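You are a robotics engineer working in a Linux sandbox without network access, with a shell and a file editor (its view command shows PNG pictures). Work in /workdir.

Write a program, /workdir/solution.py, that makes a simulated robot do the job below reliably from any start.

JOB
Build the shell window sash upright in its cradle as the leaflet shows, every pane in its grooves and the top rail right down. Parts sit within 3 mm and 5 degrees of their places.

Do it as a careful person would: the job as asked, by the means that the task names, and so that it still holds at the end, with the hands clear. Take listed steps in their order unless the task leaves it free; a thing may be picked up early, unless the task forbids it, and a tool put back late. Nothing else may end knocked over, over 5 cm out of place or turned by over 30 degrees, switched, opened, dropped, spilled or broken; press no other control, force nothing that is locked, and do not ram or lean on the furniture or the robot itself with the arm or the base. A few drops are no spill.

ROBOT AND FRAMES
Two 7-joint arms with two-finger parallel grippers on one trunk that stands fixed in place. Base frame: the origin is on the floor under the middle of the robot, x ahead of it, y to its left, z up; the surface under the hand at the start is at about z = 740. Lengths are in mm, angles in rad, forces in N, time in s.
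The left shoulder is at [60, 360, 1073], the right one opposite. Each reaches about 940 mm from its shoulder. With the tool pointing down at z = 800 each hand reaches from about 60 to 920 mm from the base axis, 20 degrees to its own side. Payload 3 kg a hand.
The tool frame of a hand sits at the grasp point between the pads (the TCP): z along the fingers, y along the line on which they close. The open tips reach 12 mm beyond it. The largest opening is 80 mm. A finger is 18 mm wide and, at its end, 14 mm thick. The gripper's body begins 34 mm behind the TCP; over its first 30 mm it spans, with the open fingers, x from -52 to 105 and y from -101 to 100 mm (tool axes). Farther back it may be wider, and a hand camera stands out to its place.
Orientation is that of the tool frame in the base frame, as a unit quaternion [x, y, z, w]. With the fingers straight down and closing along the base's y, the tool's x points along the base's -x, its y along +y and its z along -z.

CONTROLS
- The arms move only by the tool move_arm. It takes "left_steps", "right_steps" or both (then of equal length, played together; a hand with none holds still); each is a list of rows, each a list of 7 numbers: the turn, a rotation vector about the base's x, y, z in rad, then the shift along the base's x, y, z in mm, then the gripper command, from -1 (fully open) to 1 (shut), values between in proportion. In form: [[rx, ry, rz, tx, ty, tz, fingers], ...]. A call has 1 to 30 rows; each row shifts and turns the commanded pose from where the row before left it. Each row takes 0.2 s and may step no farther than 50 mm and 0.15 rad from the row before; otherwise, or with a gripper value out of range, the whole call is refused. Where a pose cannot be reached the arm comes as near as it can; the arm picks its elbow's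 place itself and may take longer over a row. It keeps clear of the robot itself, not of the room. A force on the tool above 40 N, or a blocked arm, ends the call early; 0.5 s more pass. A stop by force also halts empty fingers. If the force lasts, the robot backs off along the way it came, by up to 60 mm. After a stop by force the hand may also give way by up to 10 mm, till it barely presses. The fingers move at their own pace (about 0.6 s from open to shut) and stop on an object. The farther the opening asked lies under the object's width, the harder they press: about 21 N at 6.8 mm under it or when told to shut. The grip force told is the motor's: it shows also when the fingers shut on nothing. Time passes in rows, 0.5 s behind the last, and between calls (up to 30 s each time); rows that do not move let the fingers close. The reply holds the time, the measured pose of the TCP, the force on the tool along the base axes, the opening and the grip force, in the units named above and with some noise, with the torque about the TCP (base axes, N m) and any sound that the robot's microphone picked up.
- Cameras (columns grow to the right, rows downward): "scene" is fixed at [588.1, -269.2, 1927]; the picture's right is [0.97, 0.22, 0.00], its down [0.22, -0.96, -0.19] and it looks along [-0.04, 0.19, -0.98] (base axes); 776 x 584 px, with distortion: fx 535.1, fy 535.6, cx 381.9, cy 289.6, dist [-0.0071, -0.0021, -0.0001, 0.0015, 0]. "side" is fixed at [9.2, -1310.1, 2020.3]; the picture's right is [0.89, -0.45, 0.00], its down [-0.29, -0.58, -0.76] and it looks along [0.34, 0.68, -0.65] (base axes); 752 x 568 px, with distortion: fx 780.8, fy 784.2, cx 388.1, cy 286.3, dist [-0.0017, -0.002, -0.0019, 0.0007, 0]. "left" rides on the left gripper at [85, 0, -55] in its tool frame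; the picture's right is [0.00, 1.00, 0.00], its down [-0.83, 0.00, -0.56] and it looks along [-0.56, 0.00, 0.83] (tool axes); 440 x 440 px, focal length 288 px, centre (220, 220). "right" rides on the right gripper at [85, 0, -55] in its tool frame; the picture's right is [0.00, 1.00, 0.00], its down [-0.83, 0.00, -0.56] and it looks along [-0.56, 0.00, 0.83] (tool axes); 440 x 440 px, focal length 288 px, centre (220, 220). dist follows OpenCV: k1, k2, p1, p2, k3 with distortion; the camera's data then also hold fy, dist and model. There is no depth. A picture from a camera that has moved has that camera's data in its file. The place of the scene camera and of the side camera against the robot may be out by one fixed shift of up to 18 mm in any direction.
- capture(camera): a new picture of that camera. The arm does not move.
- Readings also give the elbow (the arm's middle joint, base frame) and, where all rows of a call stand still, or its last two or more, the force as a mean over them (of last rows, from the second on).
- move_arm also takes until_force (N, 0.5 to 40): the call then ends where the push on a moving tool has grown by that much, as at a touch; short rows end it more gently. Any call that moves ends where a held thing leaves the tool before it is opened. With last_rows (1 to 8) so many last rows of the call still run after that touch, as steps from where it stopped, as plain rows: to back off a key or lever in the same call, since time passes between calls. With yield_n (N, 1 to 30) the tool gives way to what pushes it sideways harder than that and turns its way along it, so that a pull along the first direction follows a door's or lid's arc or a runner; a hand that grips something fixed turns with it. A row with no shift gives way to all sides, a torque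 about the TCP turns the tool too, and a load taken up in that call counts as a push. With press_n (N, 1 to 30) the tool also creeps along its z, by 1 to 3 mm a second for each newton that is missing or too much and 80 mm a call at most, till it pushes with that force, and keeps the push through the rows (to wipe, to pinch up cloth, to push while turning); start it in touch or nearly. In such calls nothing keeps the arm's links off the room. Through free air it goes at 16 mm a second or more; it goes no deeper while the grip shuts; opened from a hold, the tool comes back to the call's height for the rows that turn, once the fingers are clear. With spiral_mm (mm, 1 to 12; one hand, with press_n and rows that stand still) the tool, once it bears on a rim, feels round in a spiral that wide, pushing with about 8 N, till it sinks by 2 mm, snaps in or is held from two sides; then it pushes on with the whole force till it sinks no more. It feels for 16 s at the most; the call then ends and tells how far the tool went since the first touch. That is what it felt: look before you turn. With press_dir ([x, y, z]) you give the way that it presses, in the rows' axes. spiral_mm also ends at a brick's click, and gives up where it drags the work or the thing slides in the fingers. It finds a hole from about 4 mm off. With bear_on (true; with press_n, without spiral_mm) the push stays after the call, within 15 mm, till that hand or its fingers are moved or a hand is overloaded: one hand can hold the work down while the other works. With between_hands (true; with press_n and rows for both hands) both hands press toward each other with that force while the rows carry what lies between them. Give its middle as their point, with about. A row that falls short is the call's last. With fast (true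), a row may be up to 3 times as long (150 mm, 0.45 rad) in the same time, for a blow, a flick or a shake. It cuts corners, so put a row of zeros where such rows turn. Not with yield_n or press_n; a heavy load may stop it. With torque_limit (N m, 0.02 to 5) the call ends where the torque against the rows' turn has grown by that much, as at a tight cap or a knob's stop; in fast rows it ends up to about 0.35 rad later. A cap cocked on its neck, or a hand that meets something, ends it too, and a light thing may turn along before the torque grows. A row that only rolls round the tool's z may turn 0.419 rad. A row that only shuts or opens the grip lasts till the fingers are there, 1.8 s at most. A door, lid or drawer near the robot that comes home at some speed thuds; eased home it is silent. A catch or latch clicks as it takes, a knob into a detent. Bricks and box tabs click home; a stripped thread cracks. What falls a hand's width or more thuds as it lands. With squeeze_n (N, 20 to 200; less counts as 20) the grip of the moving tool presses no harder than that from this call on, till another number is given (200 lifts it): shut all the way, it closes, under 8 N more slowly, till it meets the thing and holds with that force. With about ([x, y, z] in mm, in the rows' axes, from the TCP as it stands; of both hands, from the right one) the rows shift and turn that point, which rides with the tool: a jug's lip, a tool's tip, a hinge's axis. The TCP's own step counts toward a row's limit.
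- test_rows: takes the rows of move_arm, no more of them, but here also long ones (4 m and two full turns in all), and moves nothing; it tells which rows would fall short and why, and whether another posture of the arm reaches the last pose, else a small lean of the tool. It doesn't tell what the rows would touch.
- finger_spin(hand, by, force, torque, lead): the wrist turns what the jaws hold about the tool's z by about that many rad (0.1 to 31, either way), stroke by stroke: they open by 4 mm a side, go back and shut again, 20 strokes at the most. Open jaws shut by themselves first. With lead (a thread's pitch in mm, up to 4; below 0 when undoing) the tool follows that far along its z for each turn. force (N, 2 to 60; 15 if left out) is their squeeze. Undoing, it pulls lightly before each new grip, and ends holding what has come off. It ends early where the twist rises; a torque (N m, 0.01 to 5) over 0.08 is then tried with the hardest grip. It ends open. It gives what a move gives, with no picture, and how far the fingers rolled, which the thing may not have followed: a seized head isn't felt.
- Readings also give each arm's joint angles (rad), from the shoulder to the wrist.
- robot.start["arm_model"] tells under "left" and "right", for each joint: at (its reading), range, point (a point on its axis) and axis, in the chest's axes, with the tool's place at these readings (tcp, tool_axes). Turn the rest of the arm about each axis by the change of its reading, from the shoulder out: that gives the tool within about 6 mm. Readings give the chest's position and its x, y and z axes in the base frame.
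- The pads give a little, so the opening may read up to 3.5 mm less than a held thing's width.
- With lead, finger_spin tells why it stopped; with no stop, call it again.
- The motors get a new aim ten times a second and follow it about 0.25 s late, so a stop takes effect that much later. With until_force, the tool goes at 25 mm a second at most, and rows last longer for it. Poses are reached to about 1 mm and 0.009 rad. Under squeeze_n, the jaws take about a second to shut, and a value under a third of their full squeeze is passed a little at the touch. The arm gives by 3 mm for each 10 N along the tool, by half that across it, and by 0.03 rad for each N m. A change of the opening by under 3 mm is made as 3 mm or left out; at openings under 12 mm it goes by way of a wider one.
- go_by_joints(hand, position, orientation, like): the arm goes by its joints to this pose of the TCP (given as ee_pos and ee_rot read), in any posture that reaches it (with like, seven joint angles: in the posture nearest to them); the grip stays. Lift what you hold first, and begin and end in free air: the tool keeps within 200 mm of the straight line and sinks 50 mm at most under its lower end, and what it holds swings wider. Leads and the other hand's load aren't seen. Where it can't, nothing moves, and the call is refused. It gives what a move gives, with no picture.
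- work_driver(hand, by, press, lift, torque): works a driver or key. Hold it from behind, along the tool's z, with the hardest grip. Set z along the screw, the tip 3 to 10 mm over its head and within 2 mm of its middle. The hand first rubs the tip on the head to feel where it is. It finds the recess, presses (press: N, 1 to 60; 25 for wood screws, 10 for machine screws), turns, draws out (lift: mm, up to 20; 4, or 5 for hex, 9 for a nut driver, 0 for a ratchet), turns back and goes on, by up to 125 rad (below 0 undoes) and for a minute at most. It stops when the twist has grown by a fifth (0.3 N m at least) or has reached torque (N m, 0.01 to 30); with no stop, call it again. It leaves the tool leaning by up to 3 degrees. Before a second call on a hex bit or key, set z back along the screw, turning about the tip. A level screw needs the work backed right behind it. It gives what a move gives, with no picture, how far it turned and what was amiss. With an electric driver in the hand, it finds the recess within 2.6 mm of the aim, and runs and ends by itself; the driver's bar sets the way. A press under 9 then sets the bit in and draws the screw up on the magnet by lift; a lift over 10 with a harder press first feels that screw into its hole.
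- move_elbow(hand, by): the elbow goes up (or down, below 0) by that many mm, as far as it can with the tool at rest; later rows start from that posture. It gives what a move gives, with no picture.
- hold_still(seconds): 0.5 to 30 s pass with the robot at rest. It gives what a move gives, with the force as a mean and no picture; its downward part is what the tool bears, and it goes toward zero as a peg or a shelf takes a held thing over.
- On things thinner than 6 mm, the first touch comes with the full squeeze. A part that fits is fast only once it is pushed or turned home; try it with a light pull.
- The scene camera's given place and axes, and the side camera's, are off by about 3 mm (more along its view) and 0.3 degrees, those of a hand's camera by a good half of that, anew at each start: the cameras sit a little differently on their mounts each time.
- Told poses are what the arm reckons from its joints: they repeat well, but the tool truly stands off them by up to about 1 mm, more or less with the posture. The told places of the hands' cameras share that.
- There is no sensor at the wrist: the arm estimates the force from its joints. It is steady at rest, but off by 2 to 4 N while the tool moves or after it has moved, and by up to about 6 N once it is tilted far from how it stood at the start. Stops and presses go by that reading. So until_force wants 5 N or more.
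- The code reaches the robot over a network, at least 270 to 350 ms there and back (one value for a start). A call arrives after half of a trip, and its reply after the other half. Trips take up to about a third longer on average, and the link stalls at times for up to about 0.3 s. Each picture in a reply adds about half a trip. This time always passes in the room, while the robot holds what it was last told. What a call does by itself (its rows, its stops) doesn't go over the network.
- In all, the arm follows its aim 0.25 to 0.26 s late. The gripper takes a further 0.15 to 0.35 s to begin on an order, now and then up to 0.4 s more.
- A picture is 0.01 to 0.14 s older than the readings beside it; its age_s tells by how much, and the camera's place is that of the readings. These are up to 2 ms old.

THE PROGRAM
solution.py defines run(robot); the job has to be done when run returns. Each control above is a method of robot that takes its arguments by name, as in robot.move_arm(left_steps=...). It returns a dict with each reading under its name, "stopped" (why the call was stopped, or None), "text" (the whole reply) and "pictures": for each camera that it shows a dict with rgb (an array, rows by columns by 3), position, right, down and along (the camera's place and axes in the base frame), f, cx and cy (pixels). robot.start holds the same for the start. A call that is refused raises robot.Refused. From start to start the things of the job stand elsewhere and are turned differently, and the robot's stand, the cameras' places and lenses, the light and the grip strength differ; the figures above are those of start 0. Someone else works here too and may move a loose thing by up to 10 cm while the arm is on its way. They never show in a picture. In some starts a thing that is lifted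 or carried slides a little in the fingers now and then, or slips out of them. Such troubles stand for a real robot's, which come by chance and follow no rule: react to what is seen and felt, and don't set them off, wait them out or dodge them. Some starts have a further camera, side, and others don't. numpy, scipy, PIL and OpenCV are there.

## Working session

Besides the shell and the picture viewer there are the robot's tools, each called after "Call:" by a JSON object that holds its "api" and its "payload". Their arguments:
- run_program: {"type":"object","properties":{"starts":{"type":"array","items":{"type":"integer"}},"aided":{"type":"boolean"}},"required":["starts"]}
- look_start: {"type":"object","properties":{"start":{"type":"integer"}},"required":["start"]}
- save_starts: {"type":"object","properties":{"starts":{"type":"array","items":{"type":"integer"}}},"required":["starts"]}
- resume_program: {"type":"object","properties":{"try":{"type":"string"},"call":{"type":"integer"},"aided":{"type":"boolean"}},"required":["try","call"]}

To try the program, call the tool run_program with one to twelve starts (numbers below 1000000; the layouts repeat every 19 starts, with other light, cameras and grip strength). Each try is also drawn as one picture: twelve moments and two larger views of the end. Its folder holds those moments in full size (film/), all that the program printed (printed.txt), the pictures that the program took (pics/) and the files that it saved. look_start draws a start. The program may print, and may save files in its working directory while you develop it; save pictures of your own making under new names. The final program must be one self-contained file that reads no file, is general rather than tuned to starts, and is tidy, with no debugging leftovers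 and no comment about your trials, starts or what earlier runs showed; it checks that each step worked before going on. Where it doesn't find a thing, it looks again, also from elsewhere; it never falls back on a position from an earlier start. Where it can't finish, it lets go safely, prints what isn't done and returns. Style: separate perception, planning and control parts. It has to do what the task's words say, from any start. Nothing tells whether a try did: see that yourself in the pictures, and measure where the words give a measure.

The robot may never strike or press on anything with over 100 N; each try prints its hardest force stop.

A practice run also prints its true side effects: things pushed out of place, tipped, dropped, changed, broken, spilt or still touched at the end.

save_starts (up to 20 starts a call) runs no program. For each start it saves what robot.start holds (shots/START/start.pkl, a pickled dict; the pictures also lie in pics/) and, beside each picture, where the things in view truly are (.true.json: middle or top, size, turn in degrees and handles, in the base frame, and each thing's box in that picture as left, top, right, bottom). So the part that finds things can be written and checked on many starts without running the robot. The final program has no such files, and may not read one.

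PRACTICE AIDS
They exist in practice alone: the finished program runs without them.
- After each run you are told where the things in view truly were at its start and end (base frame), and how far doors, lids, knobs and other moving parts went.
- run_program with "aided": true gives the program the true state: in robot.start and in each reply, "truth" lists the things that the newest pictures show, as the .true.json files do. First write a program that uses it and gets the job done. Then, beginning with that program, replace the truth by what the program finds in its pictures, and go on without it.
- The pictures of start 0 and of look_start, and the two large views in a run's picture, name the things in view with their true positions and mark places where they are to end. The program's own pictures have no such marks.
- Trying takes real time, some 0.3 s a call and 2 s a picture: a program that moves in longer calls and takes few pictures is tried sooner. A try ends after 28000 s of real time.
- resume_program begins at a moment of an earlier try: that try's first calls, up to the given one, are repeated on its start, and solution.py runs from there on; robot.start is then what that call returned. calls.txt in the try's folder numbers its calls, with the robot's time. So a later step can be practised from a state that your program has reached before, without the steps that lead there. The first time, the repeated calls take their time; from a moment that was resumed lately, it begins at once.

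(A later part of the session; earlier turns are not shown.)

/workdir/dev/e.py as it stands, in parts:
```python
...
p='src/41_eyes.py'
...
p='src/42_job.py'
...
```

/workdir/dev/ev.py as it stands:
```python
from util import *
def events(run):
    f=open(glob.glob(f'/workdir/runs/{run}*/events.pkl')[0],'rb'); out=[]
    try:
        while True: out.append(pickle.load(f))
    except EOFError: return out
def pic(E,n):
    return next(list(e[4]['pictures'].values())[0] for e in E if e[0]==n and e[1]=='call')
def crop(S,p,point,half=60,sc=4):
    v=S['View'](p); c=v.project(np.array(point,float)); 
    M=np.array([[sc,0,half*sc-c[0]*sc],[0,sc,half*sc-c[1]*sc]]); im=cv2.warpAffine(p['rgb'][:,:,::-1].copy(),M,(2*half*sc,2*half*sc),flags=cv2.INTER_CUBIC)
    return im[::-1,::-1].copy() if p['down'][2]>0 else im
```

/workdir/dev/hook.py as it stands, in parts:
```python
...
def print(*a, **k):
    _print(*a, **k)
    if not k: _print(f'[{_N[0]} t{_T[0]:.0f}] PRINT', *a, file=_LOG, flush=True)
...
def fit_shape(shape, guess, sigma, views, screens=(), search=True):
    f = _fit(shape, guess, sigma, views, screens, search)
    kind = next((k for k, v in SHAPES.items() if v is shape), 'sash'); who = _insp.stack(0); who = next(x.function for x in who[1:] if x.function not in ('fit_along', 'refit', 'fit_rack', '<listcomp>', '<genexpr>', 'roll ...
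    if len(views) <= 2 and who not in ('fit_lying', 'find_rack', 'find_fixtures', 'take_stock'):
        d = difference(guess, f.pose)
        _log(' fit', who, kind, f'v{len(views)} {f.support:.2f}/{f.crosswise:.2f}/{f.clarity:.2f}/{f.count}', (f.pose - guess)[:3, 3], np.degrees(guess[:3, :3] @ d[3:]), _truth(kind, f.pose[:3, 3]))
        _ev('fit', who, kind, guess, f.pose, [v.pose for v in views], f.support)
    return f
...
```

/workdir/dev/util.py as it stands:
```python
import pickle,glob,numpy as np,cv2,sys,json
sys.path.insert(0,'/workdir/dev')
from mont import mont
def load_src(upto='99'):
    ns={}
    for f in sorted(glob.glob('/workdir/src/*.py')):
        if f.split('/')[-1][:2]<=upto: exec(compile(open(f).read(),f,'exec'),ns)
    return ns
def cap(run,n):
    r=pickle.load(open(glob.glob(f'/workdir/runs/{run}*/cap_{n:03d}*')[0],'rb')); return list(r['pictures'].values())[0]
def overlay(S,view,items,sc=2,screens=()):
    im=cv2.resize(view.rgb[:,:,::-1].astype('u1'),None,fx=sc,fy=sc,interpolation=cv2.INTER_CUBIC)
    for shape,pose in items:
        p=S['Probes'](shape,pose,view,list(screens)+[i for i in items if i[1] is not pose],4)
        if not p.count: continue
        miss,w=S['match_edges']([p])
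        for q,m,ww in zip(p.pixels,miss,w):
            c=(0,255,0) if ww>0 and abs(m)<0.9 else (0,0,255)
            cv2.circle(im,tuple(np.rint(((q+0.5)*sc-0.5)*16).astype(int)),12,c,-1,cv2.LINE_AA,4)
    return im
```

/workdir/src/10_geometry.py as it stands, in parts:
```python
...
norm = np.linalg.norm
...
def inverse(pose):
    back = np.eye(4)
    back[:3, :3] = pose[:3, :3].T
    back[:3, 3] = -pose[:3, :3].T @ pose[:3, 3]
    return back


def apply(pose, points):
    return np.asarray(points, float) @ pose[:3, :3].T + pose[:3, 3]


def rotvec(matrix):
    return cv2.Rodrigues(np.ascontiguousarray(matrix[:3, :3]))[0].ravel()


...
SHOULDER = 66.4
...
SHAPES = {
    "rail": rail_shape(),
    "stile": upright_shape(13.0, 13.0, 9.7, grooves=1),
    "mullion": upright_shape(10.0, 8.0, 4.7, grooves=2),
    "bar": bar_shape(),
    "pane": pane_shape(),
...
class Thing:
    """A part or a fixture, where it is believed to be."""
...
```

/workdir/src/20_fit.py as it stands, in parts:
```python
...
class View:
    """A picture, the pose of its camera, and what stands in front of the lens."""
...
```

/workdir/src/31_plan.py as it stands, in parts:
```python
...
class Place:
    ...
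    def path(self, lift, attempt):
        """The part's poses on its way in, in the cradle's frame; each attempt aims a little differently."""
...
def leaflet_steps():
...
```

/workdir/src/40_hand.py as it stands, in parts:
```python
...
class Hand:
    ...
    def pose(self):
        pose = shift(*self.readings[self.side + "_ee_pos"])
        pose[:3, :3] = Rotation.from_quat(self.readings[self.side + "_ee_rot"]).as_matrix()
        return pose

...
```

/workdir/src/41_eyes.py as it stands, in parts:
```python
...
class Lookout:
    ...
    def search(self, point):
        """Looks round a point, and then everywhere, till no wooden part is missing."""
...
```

View /workdir/runs/011_start57/film.png

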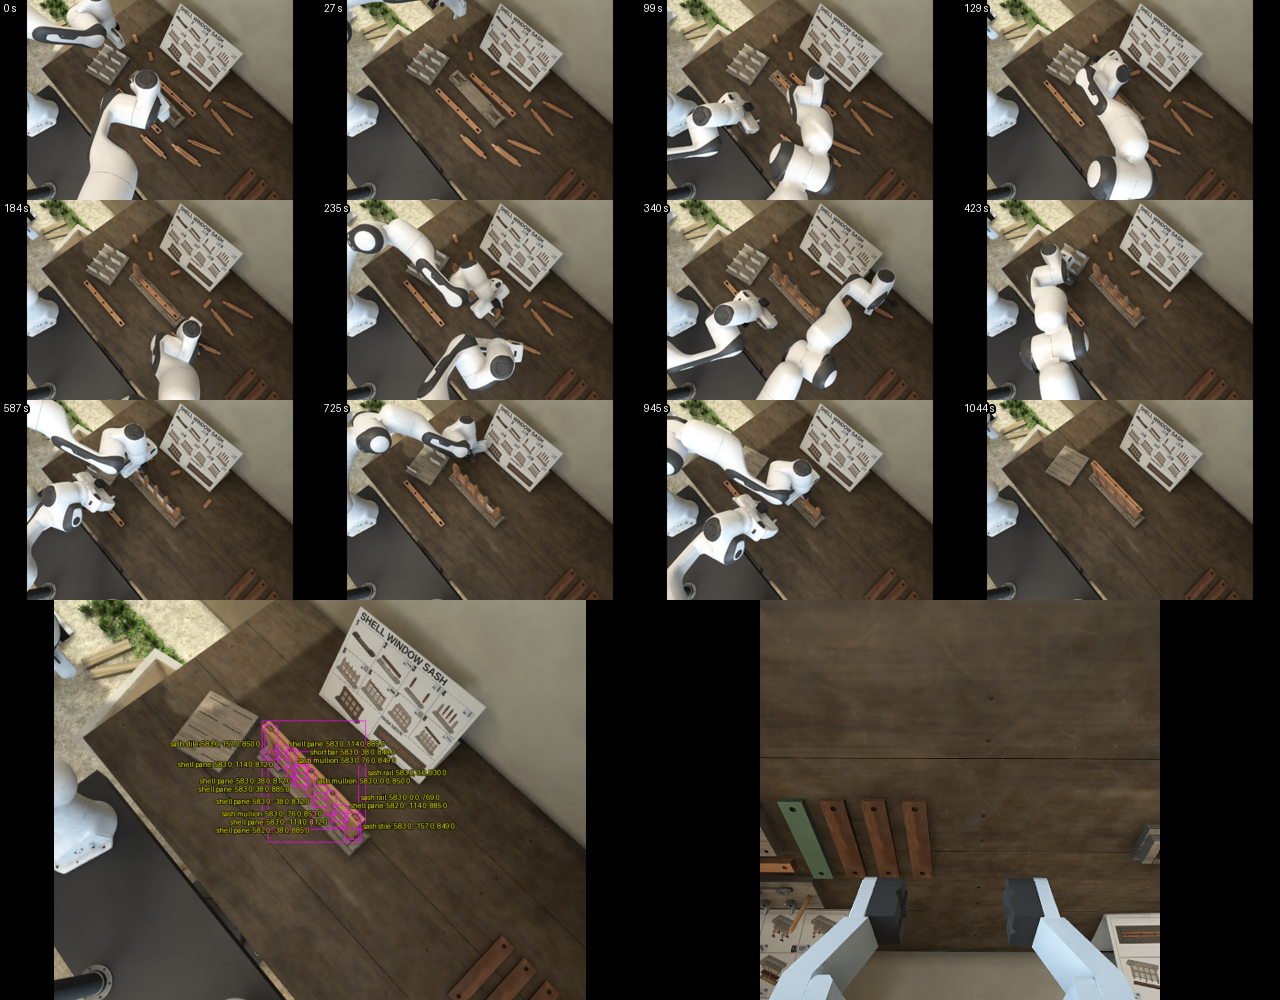

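```bash
cd /workdir; for s in 49 50 55 56 57; do echo "## $s"; grep -h -B4 -A3 "SETBACK the fingers" runs/011_start$s/log.txt | grep -v PRINT | cut -c1-210; done; echo; grep -h -B6 -A6 "force" runs/011_start53/log.txt | grep -v until_force | cut -c1-260 | head -40
```

```text
## 49
## 50
## 55
## 56
## 57

[27 t82]  fit align_view sash v1 0.89/0.93/0.65/684 [ 0.9  1.8 -0.2] [-0.  -0.   0.1] 
[27 t82]  watch (array([290.2,  44.1, 974. ]), np.float64(-8.0))
[28 t82]  fit align_view sash v1 0.94/0.27/0.74/244 [-0.7  0.1 -1.1] [-0.  -0.   0.1] 
[28 t82]  fit fit_held rail v1 0.96/0.92/0.74/307 [ 0.2 -0.2 -0.3] [ 0.  0. -0.] 
[28 t82]  fit fit_held rail v1 0.96/0.92/0.74/307 [ 0.2 -0.2 -0.3] [ 0.  0. -0.] 
[28 t82]  fit fit_held rail v1 0.96/0.92/0.74/307 [ 0.1  0.  -0. ] [-0.  0. -0.] 
[29 t87]  feel 12 [-0.2  0.4  1.6] [-0.2  0.1  0.2] F [0.5, 0.2, 2.2]
[32 t90]  fit align_view sash v1 0.97/0.84/0.75/350 [0.6 2.1 0.3] [-0.1 -0.   0.1] 
[32 t90]  fit height_by_edges rail v1 0.97/0.89/0.75/347 [ 0.1  0.2 -0. ] [-0. -0.  0.] 
[32 t90]  height bottom rail 0.1
[32 t90] == aside bar to [423.2  -1.8 747. ] right from [798.6 -24.9 747.1] tilt 10 cost 2.9 lift 0.0 open 46 cpu 36 wall 228
[35 t100]  fit find_again bar v1 0.97/0.97/0.76/185 [ 0.   1.7 -0. ] [-0.  -0.   0.5] 
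--
[46 t125]  feel 9 [ 0.3  0.1 -0.1] [-0.  -0.  -0.1] F [1.0, -1.4, 1.5]
[47 t127]  fingers 64.8 24.1
[49 t134]  feel 8 [0.4 0.2 0.5] [ 0.1 -0.2 -0.1] F [0.1, 0.3, 1.8]
[51 t136] == drag mullion to [ 881.4 -388.7  748.1] right from [ 909.7 -360.4  748.1] tilt 15 cost 0.0 lift 0.0 open 30 cpu 39 wall 280
[53 t142]  fit find_again mullion v1 0.99/0.91/0.77/550 [ 0.   1.7 -0.4] [ 0. -0.  0.] 
[54 t144]  fingers 0.0 16.8
[56 t148]  feel 7 [ 0.6 -0.9  6.6] [-0.  -0.1  0.2] F [1.6, -0.1, 2.1]
[61 t155]  fit check_rack sash v1 0.00/0.00/0.00/0 [0. 0. 0.] [0. 0. 0.] 
[61 t155] stock rack[591. 383. 740.] rail[490.  87. 753.] mullion[ 393. -260.  748.] stile[ 643. -247.  753.] mullion[ 689. -430.  748.] mullion[ 881. -388.  748.] stile[ 578. -396.  753.] bar[ 781. -274.  747.] bar[826. 227. 747.] bar[423.  -2. 747.] bar[ 458
[61 t155] == stile 1 right from [ 577.9 -395.6  752.9] tilt 45 cost 1.9 lift 0.0 open 52 cpu 40 wall 297
[63 t162]  fit find_again stile v1 1.00/0.98/0.84/455 [-0.8  1.5 -0.2] [-0.  -0.   0.2] 
[65 t166]  feel 9 [-0.2  0.4 -0.4] [ 0.1 -0.1 -0. ] F [2.2, 1.9, 0.7]
--
[205 t551]  height lower pane 3 0.0
[205 t551] == lower pane 4 left from [566.8 427.6 779. ] tilt 0 cost 17.5 lift 70.0 open 26 cpu 59 wall 949
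[207 t557]  fit find_again sash v1 0.88/1.00/0.75/554 [-6.4 -0.6 -0.2] [ 0.  -0.3  0.1] 
[207 t557]  fit find_again sash v1 0.88/1.00/0.75/552 [ 0.6 -1.1 -0.2] [ 0.  -0.3  0.1] 
[207 t557]  fit find_again sash v1 0.89/1.00/0.75/552 [ 7.5 -1.6 -0.2] [ 0.  -0.3  0.1] 
[209 t562]  feel 9 [0.1 0.1 0.2] [ 0.   0.  -0.1] F [-0.6, -0.2, 2.5]
[210 t563] move_arm {} stopped in row 1 (left hand): the force on the tool passed its limit at 40 N (the readings are from after the 
[210 t563]  fingers 1.5 24.0
[214 t578]  fit align_view sash v1 0.84/0.87/0.50/868 [ 0.7  0.9 -0.5] [-0.  0.  0.] 
[214 t578]  watch (array([ 328.5, -117.7, 1014.6]), np.float64(0.0))
[215 t578]  fit align_view sash v1 0.89/0.89/0.61/487 [ 1.   0.9 -0.7] [ 0.  -0.   0.1] 
[215 t578]  fit fit_held pane v1 0.89/0.93/0.46/97 [-0.1  1.  -0.2] [-0.5  0.   0. ] 
[215 t578]  fit fit_held pane v1 0.91/0.95/0.47/98 [-0.1  1.  -0.2] [-0.6  0.   0. ] 
--
```

```bash
cd /workdir; for s in 49 50 55 56 57; do echo "## $s"; grep -h -B4 -A2 "PRINT the fingers" runs/011_start$s/log.txt | cut -c1-170; done; echo; grep -h "lower pane 4\|upper pane" runs/011_start53/log.txt | grep == | cut -c1-120
```

```text
## 49
[243 t649] == aside bar to [441.8 -50.4 747. ] left from [781.1 165.  747.2] tilt 0 cost 4.2 lift 0.0 open 80 cpu 55 wall 1077
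[247 t668]  fit find_again bar v1 0.94/0.97/0.69/243 [-0.5  0.3 -0. ] [ 0.  -0.   0.2] 
[249 t672] move_arm {'until_force': 9} stopped in row 6 (left hand): the force on the tool changed by as much as was asked; the commanded pose now li
[249 t672]  feel 9 [ 0.4 -0.1 16.3] [-0.1 -0.7 -0.2] F [-0.6, -1.2, 0.2]
[251 t674] PRINT the fingers met something on the way down at a bar
[253 t682]  fit check_rack sash v1 0.92/0.87/0.72/256 [-0.8  1.4  0.1] [ 0.  -0.1  0. ] 
[253 t682] stock rack[607. 293. 740.] bar[858. 298. 747.] bar[781. 165. 747.] rail[337.  55. 754.] missing []
[253 t682] == short bar 3 left from [781.3 164.9 747.2] tilt 0 cost 18.9 lift 54.0 open 46 cpu 58 wall 1105
[255 t688]  fit find_again bar v1 0.99/0.97/0.77/189 [-0.3 -0.   0.2] [-0.   0.  -0.2] 
[257 t692] move_arm {'until_force': 9} stopped in row 5 (left hand): the force on the tool changed by as much as was asked; the commanded pose now li
[257 t692]  feel 9 [-0.1 -0.1 20.4] [-0.2 -0.5  0.1] F [0.0, -2.2, -0.5]
[259 t694] PRINT the fingers met something on the way down at a bar
[261 t699]  fit check_rack sash v1 0.89/0.90/0.68/257 [-0.   0.1  0. ] [ 0.  -0.1 -0. ] 
[261 t699] stock rack[607. 294. 740.] bar[858. 298. 747.] bar[781. 165. 747.] rail[337.  55. 754.] missing []
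[261 t699] == short bar 3 left from [781.1 164.7 747.4] tilt 0 cost 20.3 lift 54.0 open 46 cpu 58 wall 1120
[263 t703]  fit find_again bar v1 0.98/0.97/0.75/190 [-0.1  0.   0.1] [-0. -0. -0.] 
[265 t708] move_arm {'until_force': 9} stopped in row 7 (left hand): the force on the tool changed by as much as was asked; the commanded pose now li
[265 t708]  feel 9 [ 0.1 -0.6 10.9] [ 0.1 -0.7 -0.2] F [-0.2, -2.9, -0.1]
[267 t710] PRINT the fingers met something on the way down at a bar
[269 t714]  fit check_rack sash v1 0.86/0.89/0.66/266 [-0.1 -0.1  0. ] [ 0.  -0.1  0. ] 
[269 t714] stock rack[607. 293. 740.] bar[858. 298. 747.] bar[781. 165. 747.] rail[337.  55. 754.] missing []
--
[300 t782] == aside bar to [441.8 -50.4 747. ] left from [857.6 298.  747. ] tilt 20 cost 4.7 lift 0.0 open 46 cpu 69 wall 1320
[302 t792]  fit find_again bar v1 0.98/0.90/0.75/183 [-0.4  0.1  0.1] [-0.   0.  -0.3] 
[304 t797] move_arm {'until_force': 9} stopped in row 7 (left hand): the force on the tool changed by as much as was asked; the commanded pose now li
[304 t797]  feel 9 [ 0.  -0.3  4.7] [-0.2 -0.2 -0.1] F [-0.1, -1.4, 0.0]
[306 t800] PRINT the fingers met something on the way down at a bar
[310 t811]  fit check_rack sash v1 0.88/0.97/0.71/297 [ 0.3 -0.  -0.5] [ 0.  -0.1  0. ] 
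[310 t811] stock rack[607. 293. 740.] bar[858. 298. 747.] rail[337.  55. 754.] missing []
## 50
[39 t105] == aside bar to [422.8  50.1 747. ] left from [822.  182.2 747. ] tilt 20 cost 8.3 lift 0.0 open 80 cpu 30 wall 204
[42 t116]  fit find_again bar v1 1.00/0.97/0.72/230 [ 0.1 -0.8 -0.1] [-0.  0.  0.] 
[44 t120]  feel 9 [-0.1  0.8  0.3] [-0.2 -0.  -0. ] F [0.9, 0.5, 0.0]
[45 t122]  fingers 0.0 31.4
[47 t125] PRINT the fingers closed amiss at a bar
[49 t130]  fit check_rack sash v1 0.60/0.68/0.47/567 [-0.6  0.5  0.3] [-0.   0.   0.1] 
[49 t130] stock rack[739. 414. 740.] mullion[ 666. -305.  748.] stile[ 589. -334.  753.] mullion[ 725. -364.  748.] stile[ 488. -324.  753.] mullion[ 783. -290.  748.] ba
## 55
[58 t163] == aside bar to [493.   69.8 747. ] right from [ 809.1 -155.7  746.9] tilt 10 cost 6.1 lift 0.0 open 80 cpu 52 wall 311
[60 t168]  fit find_again bar v1 0.96/0.97/0.70/266 [ 0.3  0.3 -0.1] [-0.  -0.  -0.5] 
[62 t172]  feel 9 [ 1.  -0.   0.1] [0.2 0.3 0.3] F [1.5, 0.2, 0.1]
[63 t174]  fingers 0.0 24.8
[65 t178] PRINT the fingers closed amiss at a bar
[67 t180]  fit check_rack sash v1 0.00/0.00/0.00/0 [0. 0. 0.] [0. 0. 0.] 
[67 t180] stock rack[630. 301. 740.] mullion[ 687. -361.  748.] mullion[ 604. -379.  748.] mullion[ 926. -335.  748.] stile[ 393. -260.  753.] stile[ 533. -362.  753.] ba
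## 56
[95 t250] == mullion 1 right from [ 695.1 -330.   748.2] tilt 45 cost 1.5 lift 0.0 open 46 cpu 30 wall 392
[97 t257]  fit find_again mullion v1 0.99/0.98/0.80/430 [-0.1  0.7  0.5] [ 0.  -0.  -0.2] 
[99 t262] move_arm {'until_force': 9} stopped in row 6 (right hand): the force on the tool changed by as much as was asked; the commanded pose now l
[99 t262]  feel 9 [ 0.1 -0.4 14.6] [-0.3 -0.1  0.1] F [-0.4, -1.0, -1.5]
[101 t265] PRINT the fingers met something on the way down at a mullion
[106 t286]  fit check_rack sash v1 0.00/0.00/0.00/0 [0. 0. 0.] [0. 0. 0.] 
[106 t286] stock rack[503. 356. 740.] mullion[ 814. -380.  748.] mullion[ 624. -353.  748.] bar[754. -92. 747.] bar[ 416. -229.  747.] bar[687. 182. 747.] rail[408.  34. 
## 57
[52 t138] == stile 2 left from [ 483.6 -344.9  752.9] tilt 39 cost 3.5 lift 0.0 open 52 cpu 40 wall 275
[58 t161]  fit find_again stile v1 1.00/0.98/0.85/474 [-0.5 -0.2 -0.2] [ 0.  -0.  -0.1] 
[60 t165] move_arm {'until_force': 9} stopped in row 4 (left hand): the force on the tool changed by as much as was asked; the commanded pose now li
[60 t165]  feel 9 [ 0.2 -0.  24.2] [ 0.1 -0.3  0.1] F [-1.4, 0.1, 1.1]
[62 t168] PRINT the fingers met something on the way down at a stile
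[66 t178]  fit check_rack sash v1 0.00/0.00/0.00/0 [0. 0. 0.] [0. 0. 0.] 
[66 t178] stock rack[508. 350. 740.] mullion[ 878. -366.  748.] mullion[ 758. -352.  748.] mullion[ 586. -379.  748.] bar[749. 381. 747.] bar[736. 222. 747.] bar[772.  39

[205 t551] == lower pane 4 left from [566.8 427.6 779. ] tilt 0 cost 17.5 lift 70.0 open 26 cpu 59 wall 949
[294 t775] == upper pane 1 left from [616.8 334.7 779. ] tilt 0 cost 0.0 lift 0.0 open 26 cpu 71 wall 1363
[310 t815] == upper pane 2 left from [623.  423.6 779. ] tilt 0 cost 0.0 lift 0.0 open 26 cpu 72 wall 1481
[324 t850] == upper pane 3 left from [673.5 330.6 779. ] tilt 0 cost 0.0 lift 0.0 open 26 cpu 74 wall 1605
[339 t890] == upper pane 4 left from [679.8 419.5 779. ] tilt 0 cost 0.0 lift 0.0 open 26 cpu 76 wall 1718
```

```bash
cd /workdir/dev; cat > q.py <<'E'
from ev import *
E=events(sys.argv[1])
for e in E:
    if e[1]=='call' and int(sys.argv[2])<=e[0]<=int(sys.argv[3]):
        k={a:b for a,b in e[3].items()}; side='left' if 'left_steps' in k else 'right'; r=e[4]
        if e[2]=='move_arm': print(e[0],side,len(k[side+'_steps']),{a:b for a,b in k.items() if 'steps' not in a},r[side+'_ee_pos'],r[side+'_ft_force'],r[side+'_grip_width'],r['stopped'] and r['text'][:400])
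E
python q.py 011_start53 208 212; python q.py 010_start38 243 245
```

```text
208 left 3 {} [567.3, 426.2, 837.8] [-0.5, -0.5, 2.6] 26.5 None
209 left 7 {'until_force': 9} [567.3, 426.5, 806.2] [-0.6, -0.2, 2.5] 26.5 None
210 left 1 {} [567.0, 426.5, 805.9] [-1.2, -0.4, 1.2] 1.5 time: 563.0
left_ee_pos: [567.0, 426.5, 805.9]
left_ee_rot: [0.733, 0.681, -0.001, -0.001]
left_ft_force: [-1.2, -0.4, 1.2]
left_mean force: [-0.86, -0.03, 3.51]
left_wrist_torque: [-0.12, 0.01, 0.03]
left_grip_width: 1.5
left_grip_force: 24.0
left_joint angles: [-0.293, 0.396, 0.145, 2.344, -0.141, 0.41, -1.674]
left_elbow: [251.9, 406.0, 1333.1]
right_ee_pos: [433.4, -39.7, 1018.1]
right_ee_rot:
211 right 18 {} [299.4, -559.4, 1080.3] [-1.1, 1.4, 0.7] 80.0 None
212 left 24 {} [632.8, -115.4, 1020.8] [1.3, -0.3, 0.8] 1.5 None
243 left 25 {} [443.5, -0.4, 800.1] [0.0, -0.3, -0.4] 19.4 None
244 left 10 {'until_force': 8} [444.0, -0.8, 757.2] [0.2, -0.8, -0.5] 19.4 time: 663.2
left_ee_pos: [444.0, -0.8, 757.2]
left_ee_rot: [0.705, 0.704, -0.062, 0.062]
left_ft_force: [0.2, -0.8, -0.5]
left_wrist_torque: [0.25, 0.21, 0.0]
left_grip_width: 19.4
left_grip_force: 26.7
left_joint angles: [0.415, 0.569, 0.283, 2.328, -0.075, 0.155, -0.852]
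left_elbow: [268.0, 243.0, 1296.0]
right_ee_pos: [259.8, -520.0, 1079.5]
right_ee_rot: [-0.001, 1.0, 0.001, 0.001]
right_ft_fo
245 left 1 {} [443.9, -0.7, 757.1] [-0.5, -0.9, -0.7] 31.6 None
```

```bash
cd /workdir; grep -h "^\[49 .*stock" runs/011_start50/log.txt | grep -o "bar\[[^]]*\][pr0-9-]*"; grep -h "^\[67 .*stock" runs/011_start55/log.txt | grep -o "bar\[[^]]*\][pr0-9-]*"; grep -h "fingers 6[0-9]" runs/01[01]*/log.txt | wc -l; echo stops; for r in runs/011*; do awk -v r=${r#runs/011_} '/== /{w=$4" "$5" "$6} /stopped in row/{s=1; next} /feel/{if(s) print r,w,$0; s=0}' $r/log.txt; done | grep -v "feel 9" | cut -c1-140
```

```text
bar[409. -41. 747.]
bar[796. -40. 747.]
bar[787. 267. 747.]
bar[456. -21. 747.]
bar[793. 209. 747.]
bar[471. 171. 747.]
bar[776. -77. 747.]
18
stops
start49 short bar 2 [230 t626]  feel 12 [ 0.7  0.  15.9] [ 0.  -0.  -0.2] F [-1.0, 0.8, 0.7]
start49 short bar 2 [235 t636]  feel 12 [ 0.3  0.4 18.1] [ 0.1 -0.   0.2] F [0.1, 1.2, -0.6]
start49 short bar 3 [279 t743]  feel 12 [ 1.6 -0.8 22.7] [-0.3  0.1  0. ] F [0.2, -1.4, 4.3]
start49 short bar 3 [284 t752]  feel 12 [ 0.2  1.4 20.3] [-2.4 -0.2  0.1] F [0.0, -1.0, -0.2]
start49 short bar 3 [289 t764]  feel 12 [ 0.1  0.  18.3] [-0.5 -0.2 -0.1] F [0.6, -0.3, 0.5]
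start49 aside bar to [317 t832]  feel 8 [ 0.2 -0.3  0.8] [-0.  -0.1  0.1] F [-0.1, -0.9, 0.1]
start49 upper pane 4 [389 t1012]  feel 12 [-0.3 -0.7 89.8] [ 0.1 -0.   0. ] F [0.0, -2.3, -1.0]
start49 upper pane 4 [394 t1019]  feel 12 [ 0.8  0.2 89.3] [ 0.1 -0.3  0. ] F [1.1, -2.5, -0.2]
start50 short bar 1 [254 t704]  feel 12 [ 0.1  0.1 15.6] [ 0.2 -0.3 -0.2] F [-2.1, 0.3, 0.1]
start50 short bar 1 [259 t714]  feel 12 [ 0.6  0.3 11.1] [0.2 0.2 0.1] F [-0.5, 0.7, -0.3]
start50 short bar 2 [278 t765]  feel 12 [ 0.1 -0.8 15.8] [ 0.6 -0.2  0.2] F [1.3, -0.5, -1.1]
start50 short bar 3 [299 t818]  feel 12 [ 0.7  0.  20.1] [ 0.5  0.  -0.2] F [-2.1, 1.0, 0.5]
start50 aside bar to [316 t863]  feel 8 [ 0.2 -0.2  1. ] [ 0. -0. -0.] F [1.4, -0.7, 0.6]
start51 bottom rail right [33 t92]  feel 12 [0.4 0.4 1.2] [ 0.1 -0.   0. ] F [-1.8, -0.8, -0.4]
start51 stile 2 left [82 t214]  feel 12 [ 0.2 -0.3 27.3] [-0.   0.1  0.1] F [1.7, -2.2, -0.6]
start51 short bar 3 [242 t632]  feel 12 [ 0.4  0.3 17.6] [1.  0.2 0.4] F [-0.9, 0.3, -0.5]
start52 drag mullion to [61 t165]  feel 7 [ 0.8 -0.1  6.5] [-0.1 -0.2  0.1] F [0.9, -1.6, 2.1]
start52 short bar 1 [254 t682]  feel 12 [ 0.9  0.7 15.6] [-0.2 -0.  -0.1] F [0.3, 0.1, 0.8]
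start52 short bar 2 [273 t726]  feel 12 [ 0.3  0.3 17.9] [ 0.1 -0.2 -0.1] F [1.3, 0.1, 1.0]
start52 short bar 2 [278 t735]  feel 12 [ 0.8 -0.2 16.7] [ 0.3  0.2 -0.1] F [1.8, -0.1, 0.2]
start52 short bar 3 [308 t814]  feel 12 [ 0.6 -0.2 16.1] [-0.4  0.1  0. ] F [1.4, -0.9, 0.9]
start52 short bar 3 [313 t824]  feel 12 [ 0.1  0.  16. ] [ 0.7 -0.1 -0. ] F [0.8, 0.0, 1.0]
start52 short bar 3 [318 t833]  feel 12 [ 0.4 -0.1 19.5] [ 0.5 -0.1  0.3] F [0.1, -1.1, 1.8]
start52 short bar 3 [323 t844]  feel 12 [-0.   0.4 15. ] [-0.5  0.2 -0.4] F [1.0, -1.5, 1.9]
start52 short bar 3 [328 t854]  feel 12 [ 0.3  0.5 15.7] [-0.1 -0.4 -0.1] F [0.8, -0.6, 1.4]
start53 bottom rail right [29 t87]  feel 12 [-0.2  0.4  1.6] [-0.2  0.1  0.2] F [0.5, 0.2, 2.2]
start53 drag mullion to [56 t148]  feel 7 [ 0.6 -0.9  6.6] [-0.  -0.1  0.2] F [1.6, -0.1, 2.1]
start53 lower pane 4 [216 t584]  feel 12 [-0.2  0.2  0. ] [-0.3 -0.2 -0. ] F [0.6, 0.4, 1.4]
start53 short bar 3 [260 t698]  feel 12 [ 0.4 -0.7 13.8] [-0.  -0.4 -0.1] F [0.7, -2.6, 0.8]
start53 aside bar to [276 t736]  feel 8 [0.8 0.1 0.5] [ 0.   0.  -0.2] F [1.6, 1.2, 1.8]
start54 drag bar to [44 t114]  feel 7 [ 0.7 -0.5  6.4] [ 0.2 -0.   0.1] F [-1.1, 0.3, 1.4]
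start54 aside bar to [56 t140]  feel 8 [-0.3 -0.3  0. ] [-0.1  0.2  0. ] F [-1.0, -1.0, 0.6]
start54 aside stile to [78 t190]  feel 8 [-0.4  0.1  0.4] [-0.  -0.1 -0.1] F [-0.5, -1.6, 1.0]
start54 short bar 1 [221 t604]  feel 12 [ 0.7 -0.3 10.1] [-0.4 -0.   0. ] F [-1.3, -1.4, 1.2]
start54 short bar 3 [252 t681]  feel 12 [ 0.6 -0.7 10.2] [-0.   0.2  0. ] F [0.0, -1.6, -0.3]
start54 aside bar to [264 t715]  feel 8 [-0.2 -0.5  0.9] [0.2 0.1 0.2] F [0.0, -0.2, 0.7]
start55 aside rail to [56 t160]  feel 8 [-0.5  0.   3.9] [ 0.1 -0.1 -0.3] F [-0.2, 1.1, 1.6]
start55 aside bar to [74 t198]  feel 8 [-0.2  0.   0.5] [-0.1 -0.1 -0.2] F [0.2, 0.3, 1.7]
start55 aside stile to [98 t251]  feel 8 [ 0.  -0.4  1. ] [-0.1  0.1 -0.2] F [0.9, -0.7, 0.4]
start55 short bar 3 [266 t707]  feel 12 [ 0.6  0.6 19.7] [2.  0.1 0.3] F [1.6, -2.5, 0.3]
start55 short bar 3 [271 t718]  feel 12 [ 1.4 -0.3 16.3] [ 0.  -0.  -0.2] F [0.1, -0.4, 1.7]
start55 short bar 3 [276 t728]  feel 12 [-0.6 -0.1 15. ] [0.4 0.2 0.1] F [0.8, 0.2, 1.9]
start56 aside mullion to [145 t391]  feel 8 [ 0.4 -0.2  1.5] [-0.   0.2 -0.1] F [-0.2, -0.9, 0.8]
start56 short bar 1 [233 t626]  feel 12 [ 0.2 -0.2 15.9] [-0.1 -0.  -0.1] F [0.6, -0.1, 0.4]
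start56 short bar 2 [252 t674]  feel 12 [ 0.4 -0.4 17.9] [-0.3  0.   0.2] F [-0.3, 0.0, 2.0]
start56 short bar 2 [257 t684]  feel 12 [ 0.3 -0.1 16.6] [ 0.6 -0.2 -0.3] F [0.9, -0.5, 1.0]
start56 short bar 2 [262 t695]  feel 12 [ 0.2  0.1 19.4] [-0.1  0.   0. ] F [0.6, -0.5, 0.0]
start56 short bar 2 [267 t706]  feel 12 [ 0.2  0.3 17.8] [-0.1 -0.2  0.1] F [-0.3, -0.5, -0.7]
start56 aside bar to [284 t750]  feel 8 [0.  0.5 1.2] [ 0.   0.1 -0.1] F [0.8, -1.0, 0.2]
start57 short bar 3 [251 t691]  feel 12 [ 0.2  0.6 14.3] [-0.2  0.1 -0.2] F [-0.4, -2.2, 0.4]
start57 short bar 3 [256 t701]  feel 12 [-0.5  0.4  9.9] [ 0.2 -0.2  0.3] F [-0.9, -0.8, -0.2]
start67 bottom rail right [26 t78]  feel 12 [ 0.4 -0.2  1.9] [-0.1 -0.1 -0. ] F [-1.1, -1.2, 3.5]
start67 aside bar to [46 t123]  feel 8 [ 0.1 -0.3  0.2] [ 0.2 -0.2  0.1] F [-0.2, -1.1, 4.4]
```

```bash
cd /workdir/dev; cat > q2.py <<'E'
from ev import *
import re,os
first=1
for run in sorted(os.path.basename(p) for p in glob.glob('/workdir/runs/01[01]*')):
    L=open(f'/workdir/runs/{run}/log.txt').read().split('\n'); cur=None; out=[]
    for l in L:
        if '== ' in l:
            m=re.search(r'== short bar (\d) (\w)',l); cur=m and m.group(1)+m.group(2)
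            if cur: out.append(' |'+cur+':')
            row=None
        m=re.search(r'stopped in row (\d+)',l)
        if m: row=m.group(1)
        m=re.search(r'feel 12 \[(.*?)\]',l)
        if cur and m:
            v=[float(x) for x in m.group(1).split()]; out.append(f'{v[2]:.0f}(r{row},y{v[1]:.1f})' if v[2]>3 else 'ok'); row=None
    print(run[4:],*out)
E=events('011_start52')
for e in E:
    if e[1]=='call' and e[0] in (308,313): print(np.array(e[3].get('left_steps') or e[3].get('right_steps'))); print(e[4]['text'][-900:])
E
python q2.py
```

```text
start38  |1l: ok  |2l: ok  |3r: ok  |4r: ok
start39  |1l: ok  |2l: ok  |3r: ok  |4r: ok
start40  |1r: ok  |2l: ok  |3r: ok  |4r: ok
start41  |1l:  |1l: 16(r19,y0.2) ok  |2l: ok  |3r: 18(r20,y-0.0) ok  |4r: ok
start44  |1l: 15(r20,y-0.4) ok  |2r: 17(r20,y0.7) ok  |3l: 20(r18,y-0.3) 18(r20,y-0.1) ok  |4l: 18(r20,y-0.9) 18(r21,y0.1) ok
start46  |1l: ok  |2r: 10(r20,y0.7)  |3l: ok  |4l: ok
start47  |1l: 17(r20,y0.0) ok  |2l: 17(r20,y-0.1) 17(r21,y-0.5) ok  |3r: 18(r20,y0.8) 20(r19,y0.3) ok  |4r: ok
start48
start49  |1r: ok  |2r: 16(r20,y0.0) 18(r20,y0.4) ok  |3l:  |3l:  |3l: 23(r19,y-0.8) 20(r17,y1.4) 18(r21,y0.0) ok  |4l: ok
start50  |1r: 16(r20,y0.1) 11(r20,y0.3) ok  |2l: 16(r20,y-0.8) ok  |3r: 20(r19,y0.0) ok  |4r: ok
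start51  |1r: ok  |2l: ok  |3r: 18(r19,y0.3) ok  |4r: ok
start52  |1r: 16(r20,y0.7) ok  |2r: 18(r20,y0.3) 17(r19,y-0.2) ok  |3r: 16(r20,y-0.2) 16(r19,y0.0) 20(r19,y-0.1) 15(r22,y0.4) 16(r20,y0.5) ok  |4r: ok
start53  |1l: ok  |2r: ok  |3l: 14(r21,y-0.7) ok  |4r: ok
start54  |1r: 10(r21,y-0.3)  |2l: ok  |3l: 10(r20,y-0.7)  |4r: ok
start55  |1l: ok  |2r: ok  |3r: 20(r19,y0.6) 16(r22,y-0.3) 15(r19,y-0.1) ok  |4r: ok
start56  |1l: 16(r20,y-0.2) ok  |2l: 18(r20,y-0.4) 17(r19,y-0.1) 19(r19,y0.1) 18(r24,y0.3) ok  |3l: ok  |4l: ok
start57  |1l: ok  |2l: ok  |3r: 14(r19,y0.6) 10(r18,y0.4)  |4l:  |4l: ok
start67  |1l: ok  |2r: ok  |3l: ok  |4r: ok
[[ 2.22e-02  5.00e-04 -6.00e-04 -0.00e+00 -2.00e-01 -9.00e-01  1.00e+00]
 [ 2.22e-02  5.00e-04 -6.00e-04 -1.00e-01 -2.00e-01 -9.00e-01  1.00e+00]
 [ 2.23e-02  5.00e-04 -6.00e-04  0.00e+00 -1.00e-01 -1.00e+00  1.00e+00]
 [ 2.22e-02  5.00e-04 -6.00e-04 -0.00e+00 -2.00e-01 -9.00e-01  1.00e+00]
 [-0.00e+00 -0.00e+00 -0.00e+00 -0.00e+00 -0.00e+00 -4.50e+00  1.00e+00]
 [-0.00e+00 -0.00e+00 -0.00e+00 -0.00e+00 -0.00e+00 -4.50e+00  1.00e+00]
 [-0.00e+00 -0.00e+00 -0.00e+00 -0.00e+00 -0.00e+00 -4.40e+00  1.00e+00]
 [-0.00e+00 -0.00e+00 -0.00e+00 -0.00e+00 -0.00e+00 -4.50e+00  1.00e+00]
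 [-0.00e+00 -0.00e+00 -0.00e+00 -0.00e+00 -0.00e+00 -4.50e+00  1.00e+00]
 [-0.00e+00 -0.00e+00 -0.00e+00 -0.00e+00 -0.00e+00 -4.50e+00  1.00e+00]
 [-0.00e+00 -0.00e+00 -0.00e+00 -0.00e+00 -0.00e+00 -4.50e+00  1.00e+00]
 [-0.00e+00 -0.00e+00 -0.00e+00 -0.00e+00 -0.00e+00 -4.50e+00  1.00e+00]
 [-0.00e+00 -0.00e+00 -0.00e+00 -0.00e+00 -0.00e+00 -4.50e+00  1.00e+00]
 [-0.00e+00 -0.00e+00 -0.00e+00 -0.00e+00 -2.00e+00  0.00e+00  1.00e+00]
 [-2.62e-02  0.00e+00 -0.00e+00 -0.00e+00  2.00e-01 -2.40e+00  1.00e+00]
 [-2.62e-02  1.00e-04 -0.00e+00 -0.00e+00  2.00e-01 -2.50e+00  1.00e+00]
 [-1.74e-02  0.00e+00 -0.00e+00 -0.00e+00  6.00e-01 -2.00e+00  1.00e+00]
 [-1.75e-02  1.00e-04 -0.00e+00 -0.00e+00  7.00e-01 -1.90e+00  1.00e+00]
 [ 0.00e+00 -0.00e+00 -0.00e+00 -0.00e+00 -0.00e+00 -4.20e+00  1.00e+00]
 [ 0.00e+00 -0.00e+00 -0.00e+00 -0.00e+00 -0.00e+00 -4.10e+00  1.00e+00]
 [ 0.00e+00 -0.00e+00 -0.00e+00 -0.00e+00 -0.00e+00 -4.10e+00  1.00e+00]]
ot: [-0.001, 0.952, 0.0, 0.306]
left_ft_force: [1.5, -2.4, -0.2]
left_wrist_torque: [0.31, 0.04, 0.16]
left_grip_width: 80.0
left_grip_force: 0.0
left_joint angles: [-0.703, -0.78, 1.616, 2.281, 0.513, 0.506, 0.661]
left_elbow: [-57.9, 151.9, 1294.8]
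right_ee_pos: [634.2, -87.9, 925.3]
right_ee_rot: [-0.706, 0.708, -0.001, -0.003]
right_ft_force: [1.4, -0.9, 0.9]
right_wrist_torque: [0.07, 0.09, 0.06]
right_grip_width: 19.6
right_grip_force: 35.9
right_joint angles: [0.175, 0.447, 0.293, 1.864, -0.171, 0.86, -1.016]
right_elbow: [261.0, -300.0, 1323.8]
right joints allow a turn about the tool's z of: [3.316, -3.142]
chest position: [0.2, -0.1, 1072.9]
chest axes: [[1.0, 0.0, -0.0001], [0.0, 1.0, 0.0001], [0.0001, -0.0001, 1.0]]
stopped in row 20 (right hand): the force on the tool changed by as much as was asked; the commanded pose now lies on the row's line, as far along as the tool got
[[-2.30e-02 -1.40e-03  1.00e-04 -2.00e-01 -2.00e-01 -1.40e+00  1.00e+00]
 [-2.30e-02 -1.30e-03  1.00e-04 -2.00e-01 -1.00e-01 -1.50e+00  1.00e+00]
 [-2.29e-02 -1.40e-03  1.00e-04 -2.00e-01 -2.00e-01 -1.40e+00  1.00e+00]
 [-0.00e+00  0.00e+00 -0.00e+00 -0.00e+00 -0.00e+00 -4.50e+00  1.00e+00]
 [-0.00e+00  0.00e+00 -0.00e+00 -0.00e+00 -0.00e+00 -4.50e+00  1.00e+00]
 [-0.00e+00  0.00e+00 -0.00e+00 -0.00e+00 -0.00e+00 -4.50e+00  1.00e+00]
 [-0.00e+00  0.00e+00 -0.00e+00 -0.00e+00 -0.00e+00 -4.50e+00  1.00e+00]
 [-0.00e+00  0.00e+00 -0.00e+00 -0.00e+00 -0.00e+00 -4.50e+00  1.00e+00]
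 [-0.00e+00  0.00e+00 -0.00e+00 -0.00e+00 -0.00e+00 -4.40e+00  1.00e+00]
 [-0.00e+00  0.00e+00 -0.00e+00 -0.00e+00 -0.00e+00 -4.50e+00  1.00e+00]
 [-0.00e+00  0.00e+00 -0.00e+00 -0.00e+00 -0.00e+00 -4.50e+00  1.00e+00]
 [-0.00e+00  0.00e+00 -0.00e+00 -0.00e+00 -0.00e+00 -4.50e+00  1.00e+00]
 [-0.00e+00  0.00e+00 -0.00e+00 -0.00e+00  2.00e+00  0.00e+00  1.00e+00]
 [ 2.61e-02 -0.00e+00 -0.00e+00 -0.00e+00 -2.00e-01 -2.50e+00  1.00e+00]
 [ 2.62e-02 -1.00e-04 -0.00e+00 -0.00e+00 -2.00e-01 -2.50e+00  1.00e+00]
 [ 1.75e-02 -0.00e+00 -0.00e+00 -0.00e+00 -6.00e-01 -2.10e+00  1.00e+00]
 [ 1.74e-02 -1.00e-04 -0.00e+00 -0.00e+00 -7.00e-01 -2.00e+00  1.00e+00]
 [ 0.00e+00  0.00e+00 -0.00e+00 -0.00e+00  0.00e+00 -4.10e+00  1.00e+00]
 [ 0.00e+00  0.00e+00 -0.00e+00 -0.00e+00  0.00e+00 -4.10e+00  1.00e+00]
 [ 0.00e+00  0.00e+00 -0.00e+00 -0.00e+00  0.00e+00 -4.20e+00  1.00e+00]]
left_ee_rot: [-0.001, 0.952, 0.0, 0.306]
left_ft_force: [1.3, -2.5, -0.2]
left_wrist_torque: [0.32, 0.01, 0.18]
left_grip_width: 80.0
left_grip_force: 0.1
left_joint angles: [-0.703, -0.78, 1.616, 2.281, 0.513, 0.506, 0.661]
left_elbow: [-57.9, 151.9, 1294.8]
right_ee_pos: [633.5, -88.0, 925.1]
right_ee_rot: [-0.706, 0.708, 0.009, 0.01]
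right_ft_force: [0.8, 0.0, 1.0]
right_wrist_torque: [-0.06, 0.12, -0.08]
right_grip_width: 19.6
right_grip_force: 35.6
right_joint angles: [0.148, 0.44, 0.314, 1.885, -0.147, 0.827, -1.035]
right_elbow: [259.8, -304.0, 1325.1]
right joints allow a turn about the tool's z of: [3.316, -3.142]
chest position: [-0.0, 0.0, 1072.9]
chest axes: [[1.0, 0.0, 0.0001], [0.0, 1.0, 0.0], [-0.0001, 0.0, 1.0]]
stopped in row 19 (right hand): the force on the tool changed by as much as was asked; the commanded pose now lies on the row's line, as far along as the tool got
```

```bash
cd /workdir/dev; cat ev.py; cat > q3.py <<'E'
from ev import *
import re,os
S=load_src(); globals().update(S); np.set_printoptions(precision=1,suppress=True,linewidth=200)
steps=leaflet_steps(); PL={p.name:p for s in steps for p in s}
for run in sys.argv[1:]:
    E=events(run); P={e[0]:list(e[4]['pictures'].values())[0] for e in E if e[1]=='call' and e[2]=='capture'}
    L=open(glob.glob(f'/workdir/runs/{run}*')[0]+'/log.txt').read()
    st=None
    for k,e in enumerate(E):
        if e[1]=='state': st=e[2]
        if e[1]=='fit' and e[2]=='fit_held' and e[3]=='bar' and not (E[k+1][1]=='fit' and E[k+1][2]=='fit_held'):
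            n=e[0]; cr=st['fixtures']['cradle']; ups=[PL[b] for b in st['built'] if PL[b].kind in('stile','mullion')]
            things=[Thing(PL[b].kind,cr@PL[b].pose) for b in st['built']]+[Thing('bar',e[5])]
            V=[]
            for m,vp in zip((n-1,n),e[6]):
                v=View(P[m]); v.pose=vp; V.append(v)
            bx=(inverse(cr)@e[5])[0,3]; out=[]
            for u in sorted(ups,key=lambda u:u.pose[0,3]):
                if abs(u.pose[0,3]-bx)<50:
                    g=cr@u.pose; sc=[(t.shape,t.pose) for t in things if norm(t.pose-g)>1e-6]
                    f=fit_shape(SHAPES[u.kind],g,(0.3,0.7,0.7,2,0.7,0.7),V,sc); top=np.array([SHOULDER*np.sign(g[2,0]),0,0])
                    d=lambda p:(apply(inverse(cr)@f.pose,p)-apply(u.pose,p))[:2]
                    out.append(f'x{u.pose[0,3]:.0f}: top{d(top)} bot{d(-top)} tw{np.degrees(rotvec(f.pose@inverse(g))[2]):.1f} {f.support:.2f}')
            m=re.search(rf'\[{n+1} t\d+\]  feel 12 \[(.*?)\]',L)
            print(run[4:],n,f'bar x{bx:.1f}',*out,'->',m and m.group(1))
E
python q3.py 011_start52 011_start56
```

```text
from util import *
def events(run):
    f=open(glob.glob(f'/workdir/runs/{run}*/events.pkl')[0],'rb'); out=[]
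    try:
        while True: out.append(pickle.load(f))
    except EOFError: return out
def pic(E,n):
    return next(list(e[4]['pictures'].values())[0] for e in E if e[0]==n and e[1]=='call')
def crop(S,p,point,half=60,sc=4):
    v=S['View'](p); c=v.project(np.array(point,float)); 
    M=np.array([[sc,0,half*sc-c[0]*sc],[0,sc,half*sc-c[1]*sc]]); im=cv2.warpAffine(p['rgb'][:,:,::-1].copy(),M,(2*half*sc,2*half*sc),flags=cv2.INTER_CUBIC)
    return im[::-1,::-1].copy() if p['down'][2]>0 else im
start52 253 bar x115.3 x76: top[-0.  -0.1] bot[0.  0.2] tw-0.6 0.82 x157: top[-0.2 -0.1] bot[0.1 0.1] tw-0.1 0.85 ->  0.9  0.7 15.6
start52 258 bar x93.2 x76: top[ 0.  -0.1] bot[0.  0.1] tw-0.2 0.84 -> -0.  -0.5  0.1
start52 272 bar x39.2 x0: top[-0.  -0.1] bot[0.3 0.2] tw-0.5 0.83 x76: top[-0.3  0.1] bot[-0.4  0. ] tw0.2 0.94 ->  0.3  0.3 17.9
start52 277 bar x37.6 x0: top[-0.1 -0.1] bot[0.2 0.2] tw-0.8 0.83 x76: top[-0.3  0.1] bot[-0.3  0. ] tw0.1 0.95 ->  0.8 -0.2 16.7
start52 282 bar x37.8 x0: top[-0.1 -0.1] bot[0.2 0.1] tw-0.2 0.88 x76: top[-0.2  0.1] bot[ 0.2 -0.1] tw-0.3 0.91 -> -0.9 -0.1  0.7
start52 307 bar x-41.3 x-76: top[ 0.  -0.1] bot[ 0.3 -0.1] tw-0.9 0.87 x0: top[-0.1 -0.1] bot[-0.   0.3] tw-0.1 0.82 ->  0.6 -0.2 16.1
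start52 312 bar x-37.7 x-76: top[-0.  -0.1] bot[ 0.3 -0.1] tw-0.9 0.88 x0: top[-0.1  0.2] bot[-0.1  0.1] tw-0.2 0.95 ->  0.1  0.  16. 
start52 317 bar x-37.8 x-76: top[-0. -0.] bot[ 0.2 -0. ] tw-0.4 0.87 x0: top[-0.2  0. ] bot[0.5 0.1] tw-0.6 0.89 ->  0.4 -0.1 19.5
start52 322 bar x-41.4 x-76: top[-0.1 -0.1] bot[ 0.3 -0.1] tw-1.1 0.80 x0: top[-0.1  0. ] bot[-0. -0.] tw0.0 0.80 -> -0.   0.4 15. 
start52 327 bar x-72.7 x-76: top[ 0.3 -0. ] bot[ 0.1 -0.3] tw-0.6 0.84 ->  0.3  0.5 15.7
start52 332 bar x-37.8 x-76: top[-0. -0.] bot[ 0.2 -0.1] tw0.0 0.86 x0: top[-0.2  0.2] bot[ 0.4 -0. ] tw-0.8 0.85 -> -0.1 -0.3 -0.1
start52 358 bar x-136.2 x-157: top[ 0. -0.] bot[0.1 0. ] tw0.1 0.90 ->  0.2 -0.6  0. 
start56 232 bar x75.9 x76: top[ 0.3 -0. ] bot[0.  0.1] tw-0.1 0.61 ->  0.2 -0.2 15.9
start56 237 bar x114.1 x76: top[0.3 0.1] bot[ 0.  -0.2] tw-0.2 0.90 x157: top[-0. -0.] bot[-0.1  0.1] tw0.2 0.87 -> -0.2  0.9 -0.1
start56 251 bar x39.2 x0: top[ 0.4 -0.2] bot[ 0.3 -0.1] tw-0.6 0.93 x76: top[-0.1 -0.1] bot[-0.2 -0.1] tw-0.0 0.89 ->  0.4 -0.4 17.9
start56 256 bar x1.5 x0: top[0.4 0.2] bot[ 0.1 -0.5] tw-0.8 0.63 ->  0.3 -0.1 16.6
start56 261 bar x37.6 x0: top[-0.1 -0.2] bot[-0.2 -0.4] tw-0.0 0.84 x76: top[-0.  -0.1] bot[ 0.1 -0.4] tw-0.1 0.84 ->  0.2  0.1 19.4
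start56 266 bar x39.5 x0: top[ 0.3 -0. ] bot[ 0.1 -0.2] tw-0.4 0.92 x76: top[-0.1 -0.1] bot[-0.2 -0.4] tw-0.3 0.89 ->  0.2  0.3 17.8
start56 271 bar x37.2 x0: top[0.3 0. ] bot[ 0.2 -0.1] tw-0.4 0.94 x76: top[-0.1 -0.1] bot[-0.3 -0.2] tw0.1 0.90 -> -0.6  0.3  0.4
start56 296 bar x-37.5 x-76: top[0.4 0.2] bot[ 0.4 -0.1] tw-0.4 0.87 x0: top[-0.1 -0.3] bot[-0.2 -0.3] tw-0.6 0.91 -> -0.6 -0.1 -0.1
start56 325 bar x-114.1 x-157: top[-0.1 -0. ] bot[-0.2 -0. ] tw0.0 0.90 x-76: top[-0.  -0.2] bot[ 0.2 -0.4] tw-0.2 0.92 ->  0.1 -0.1  0.1
```

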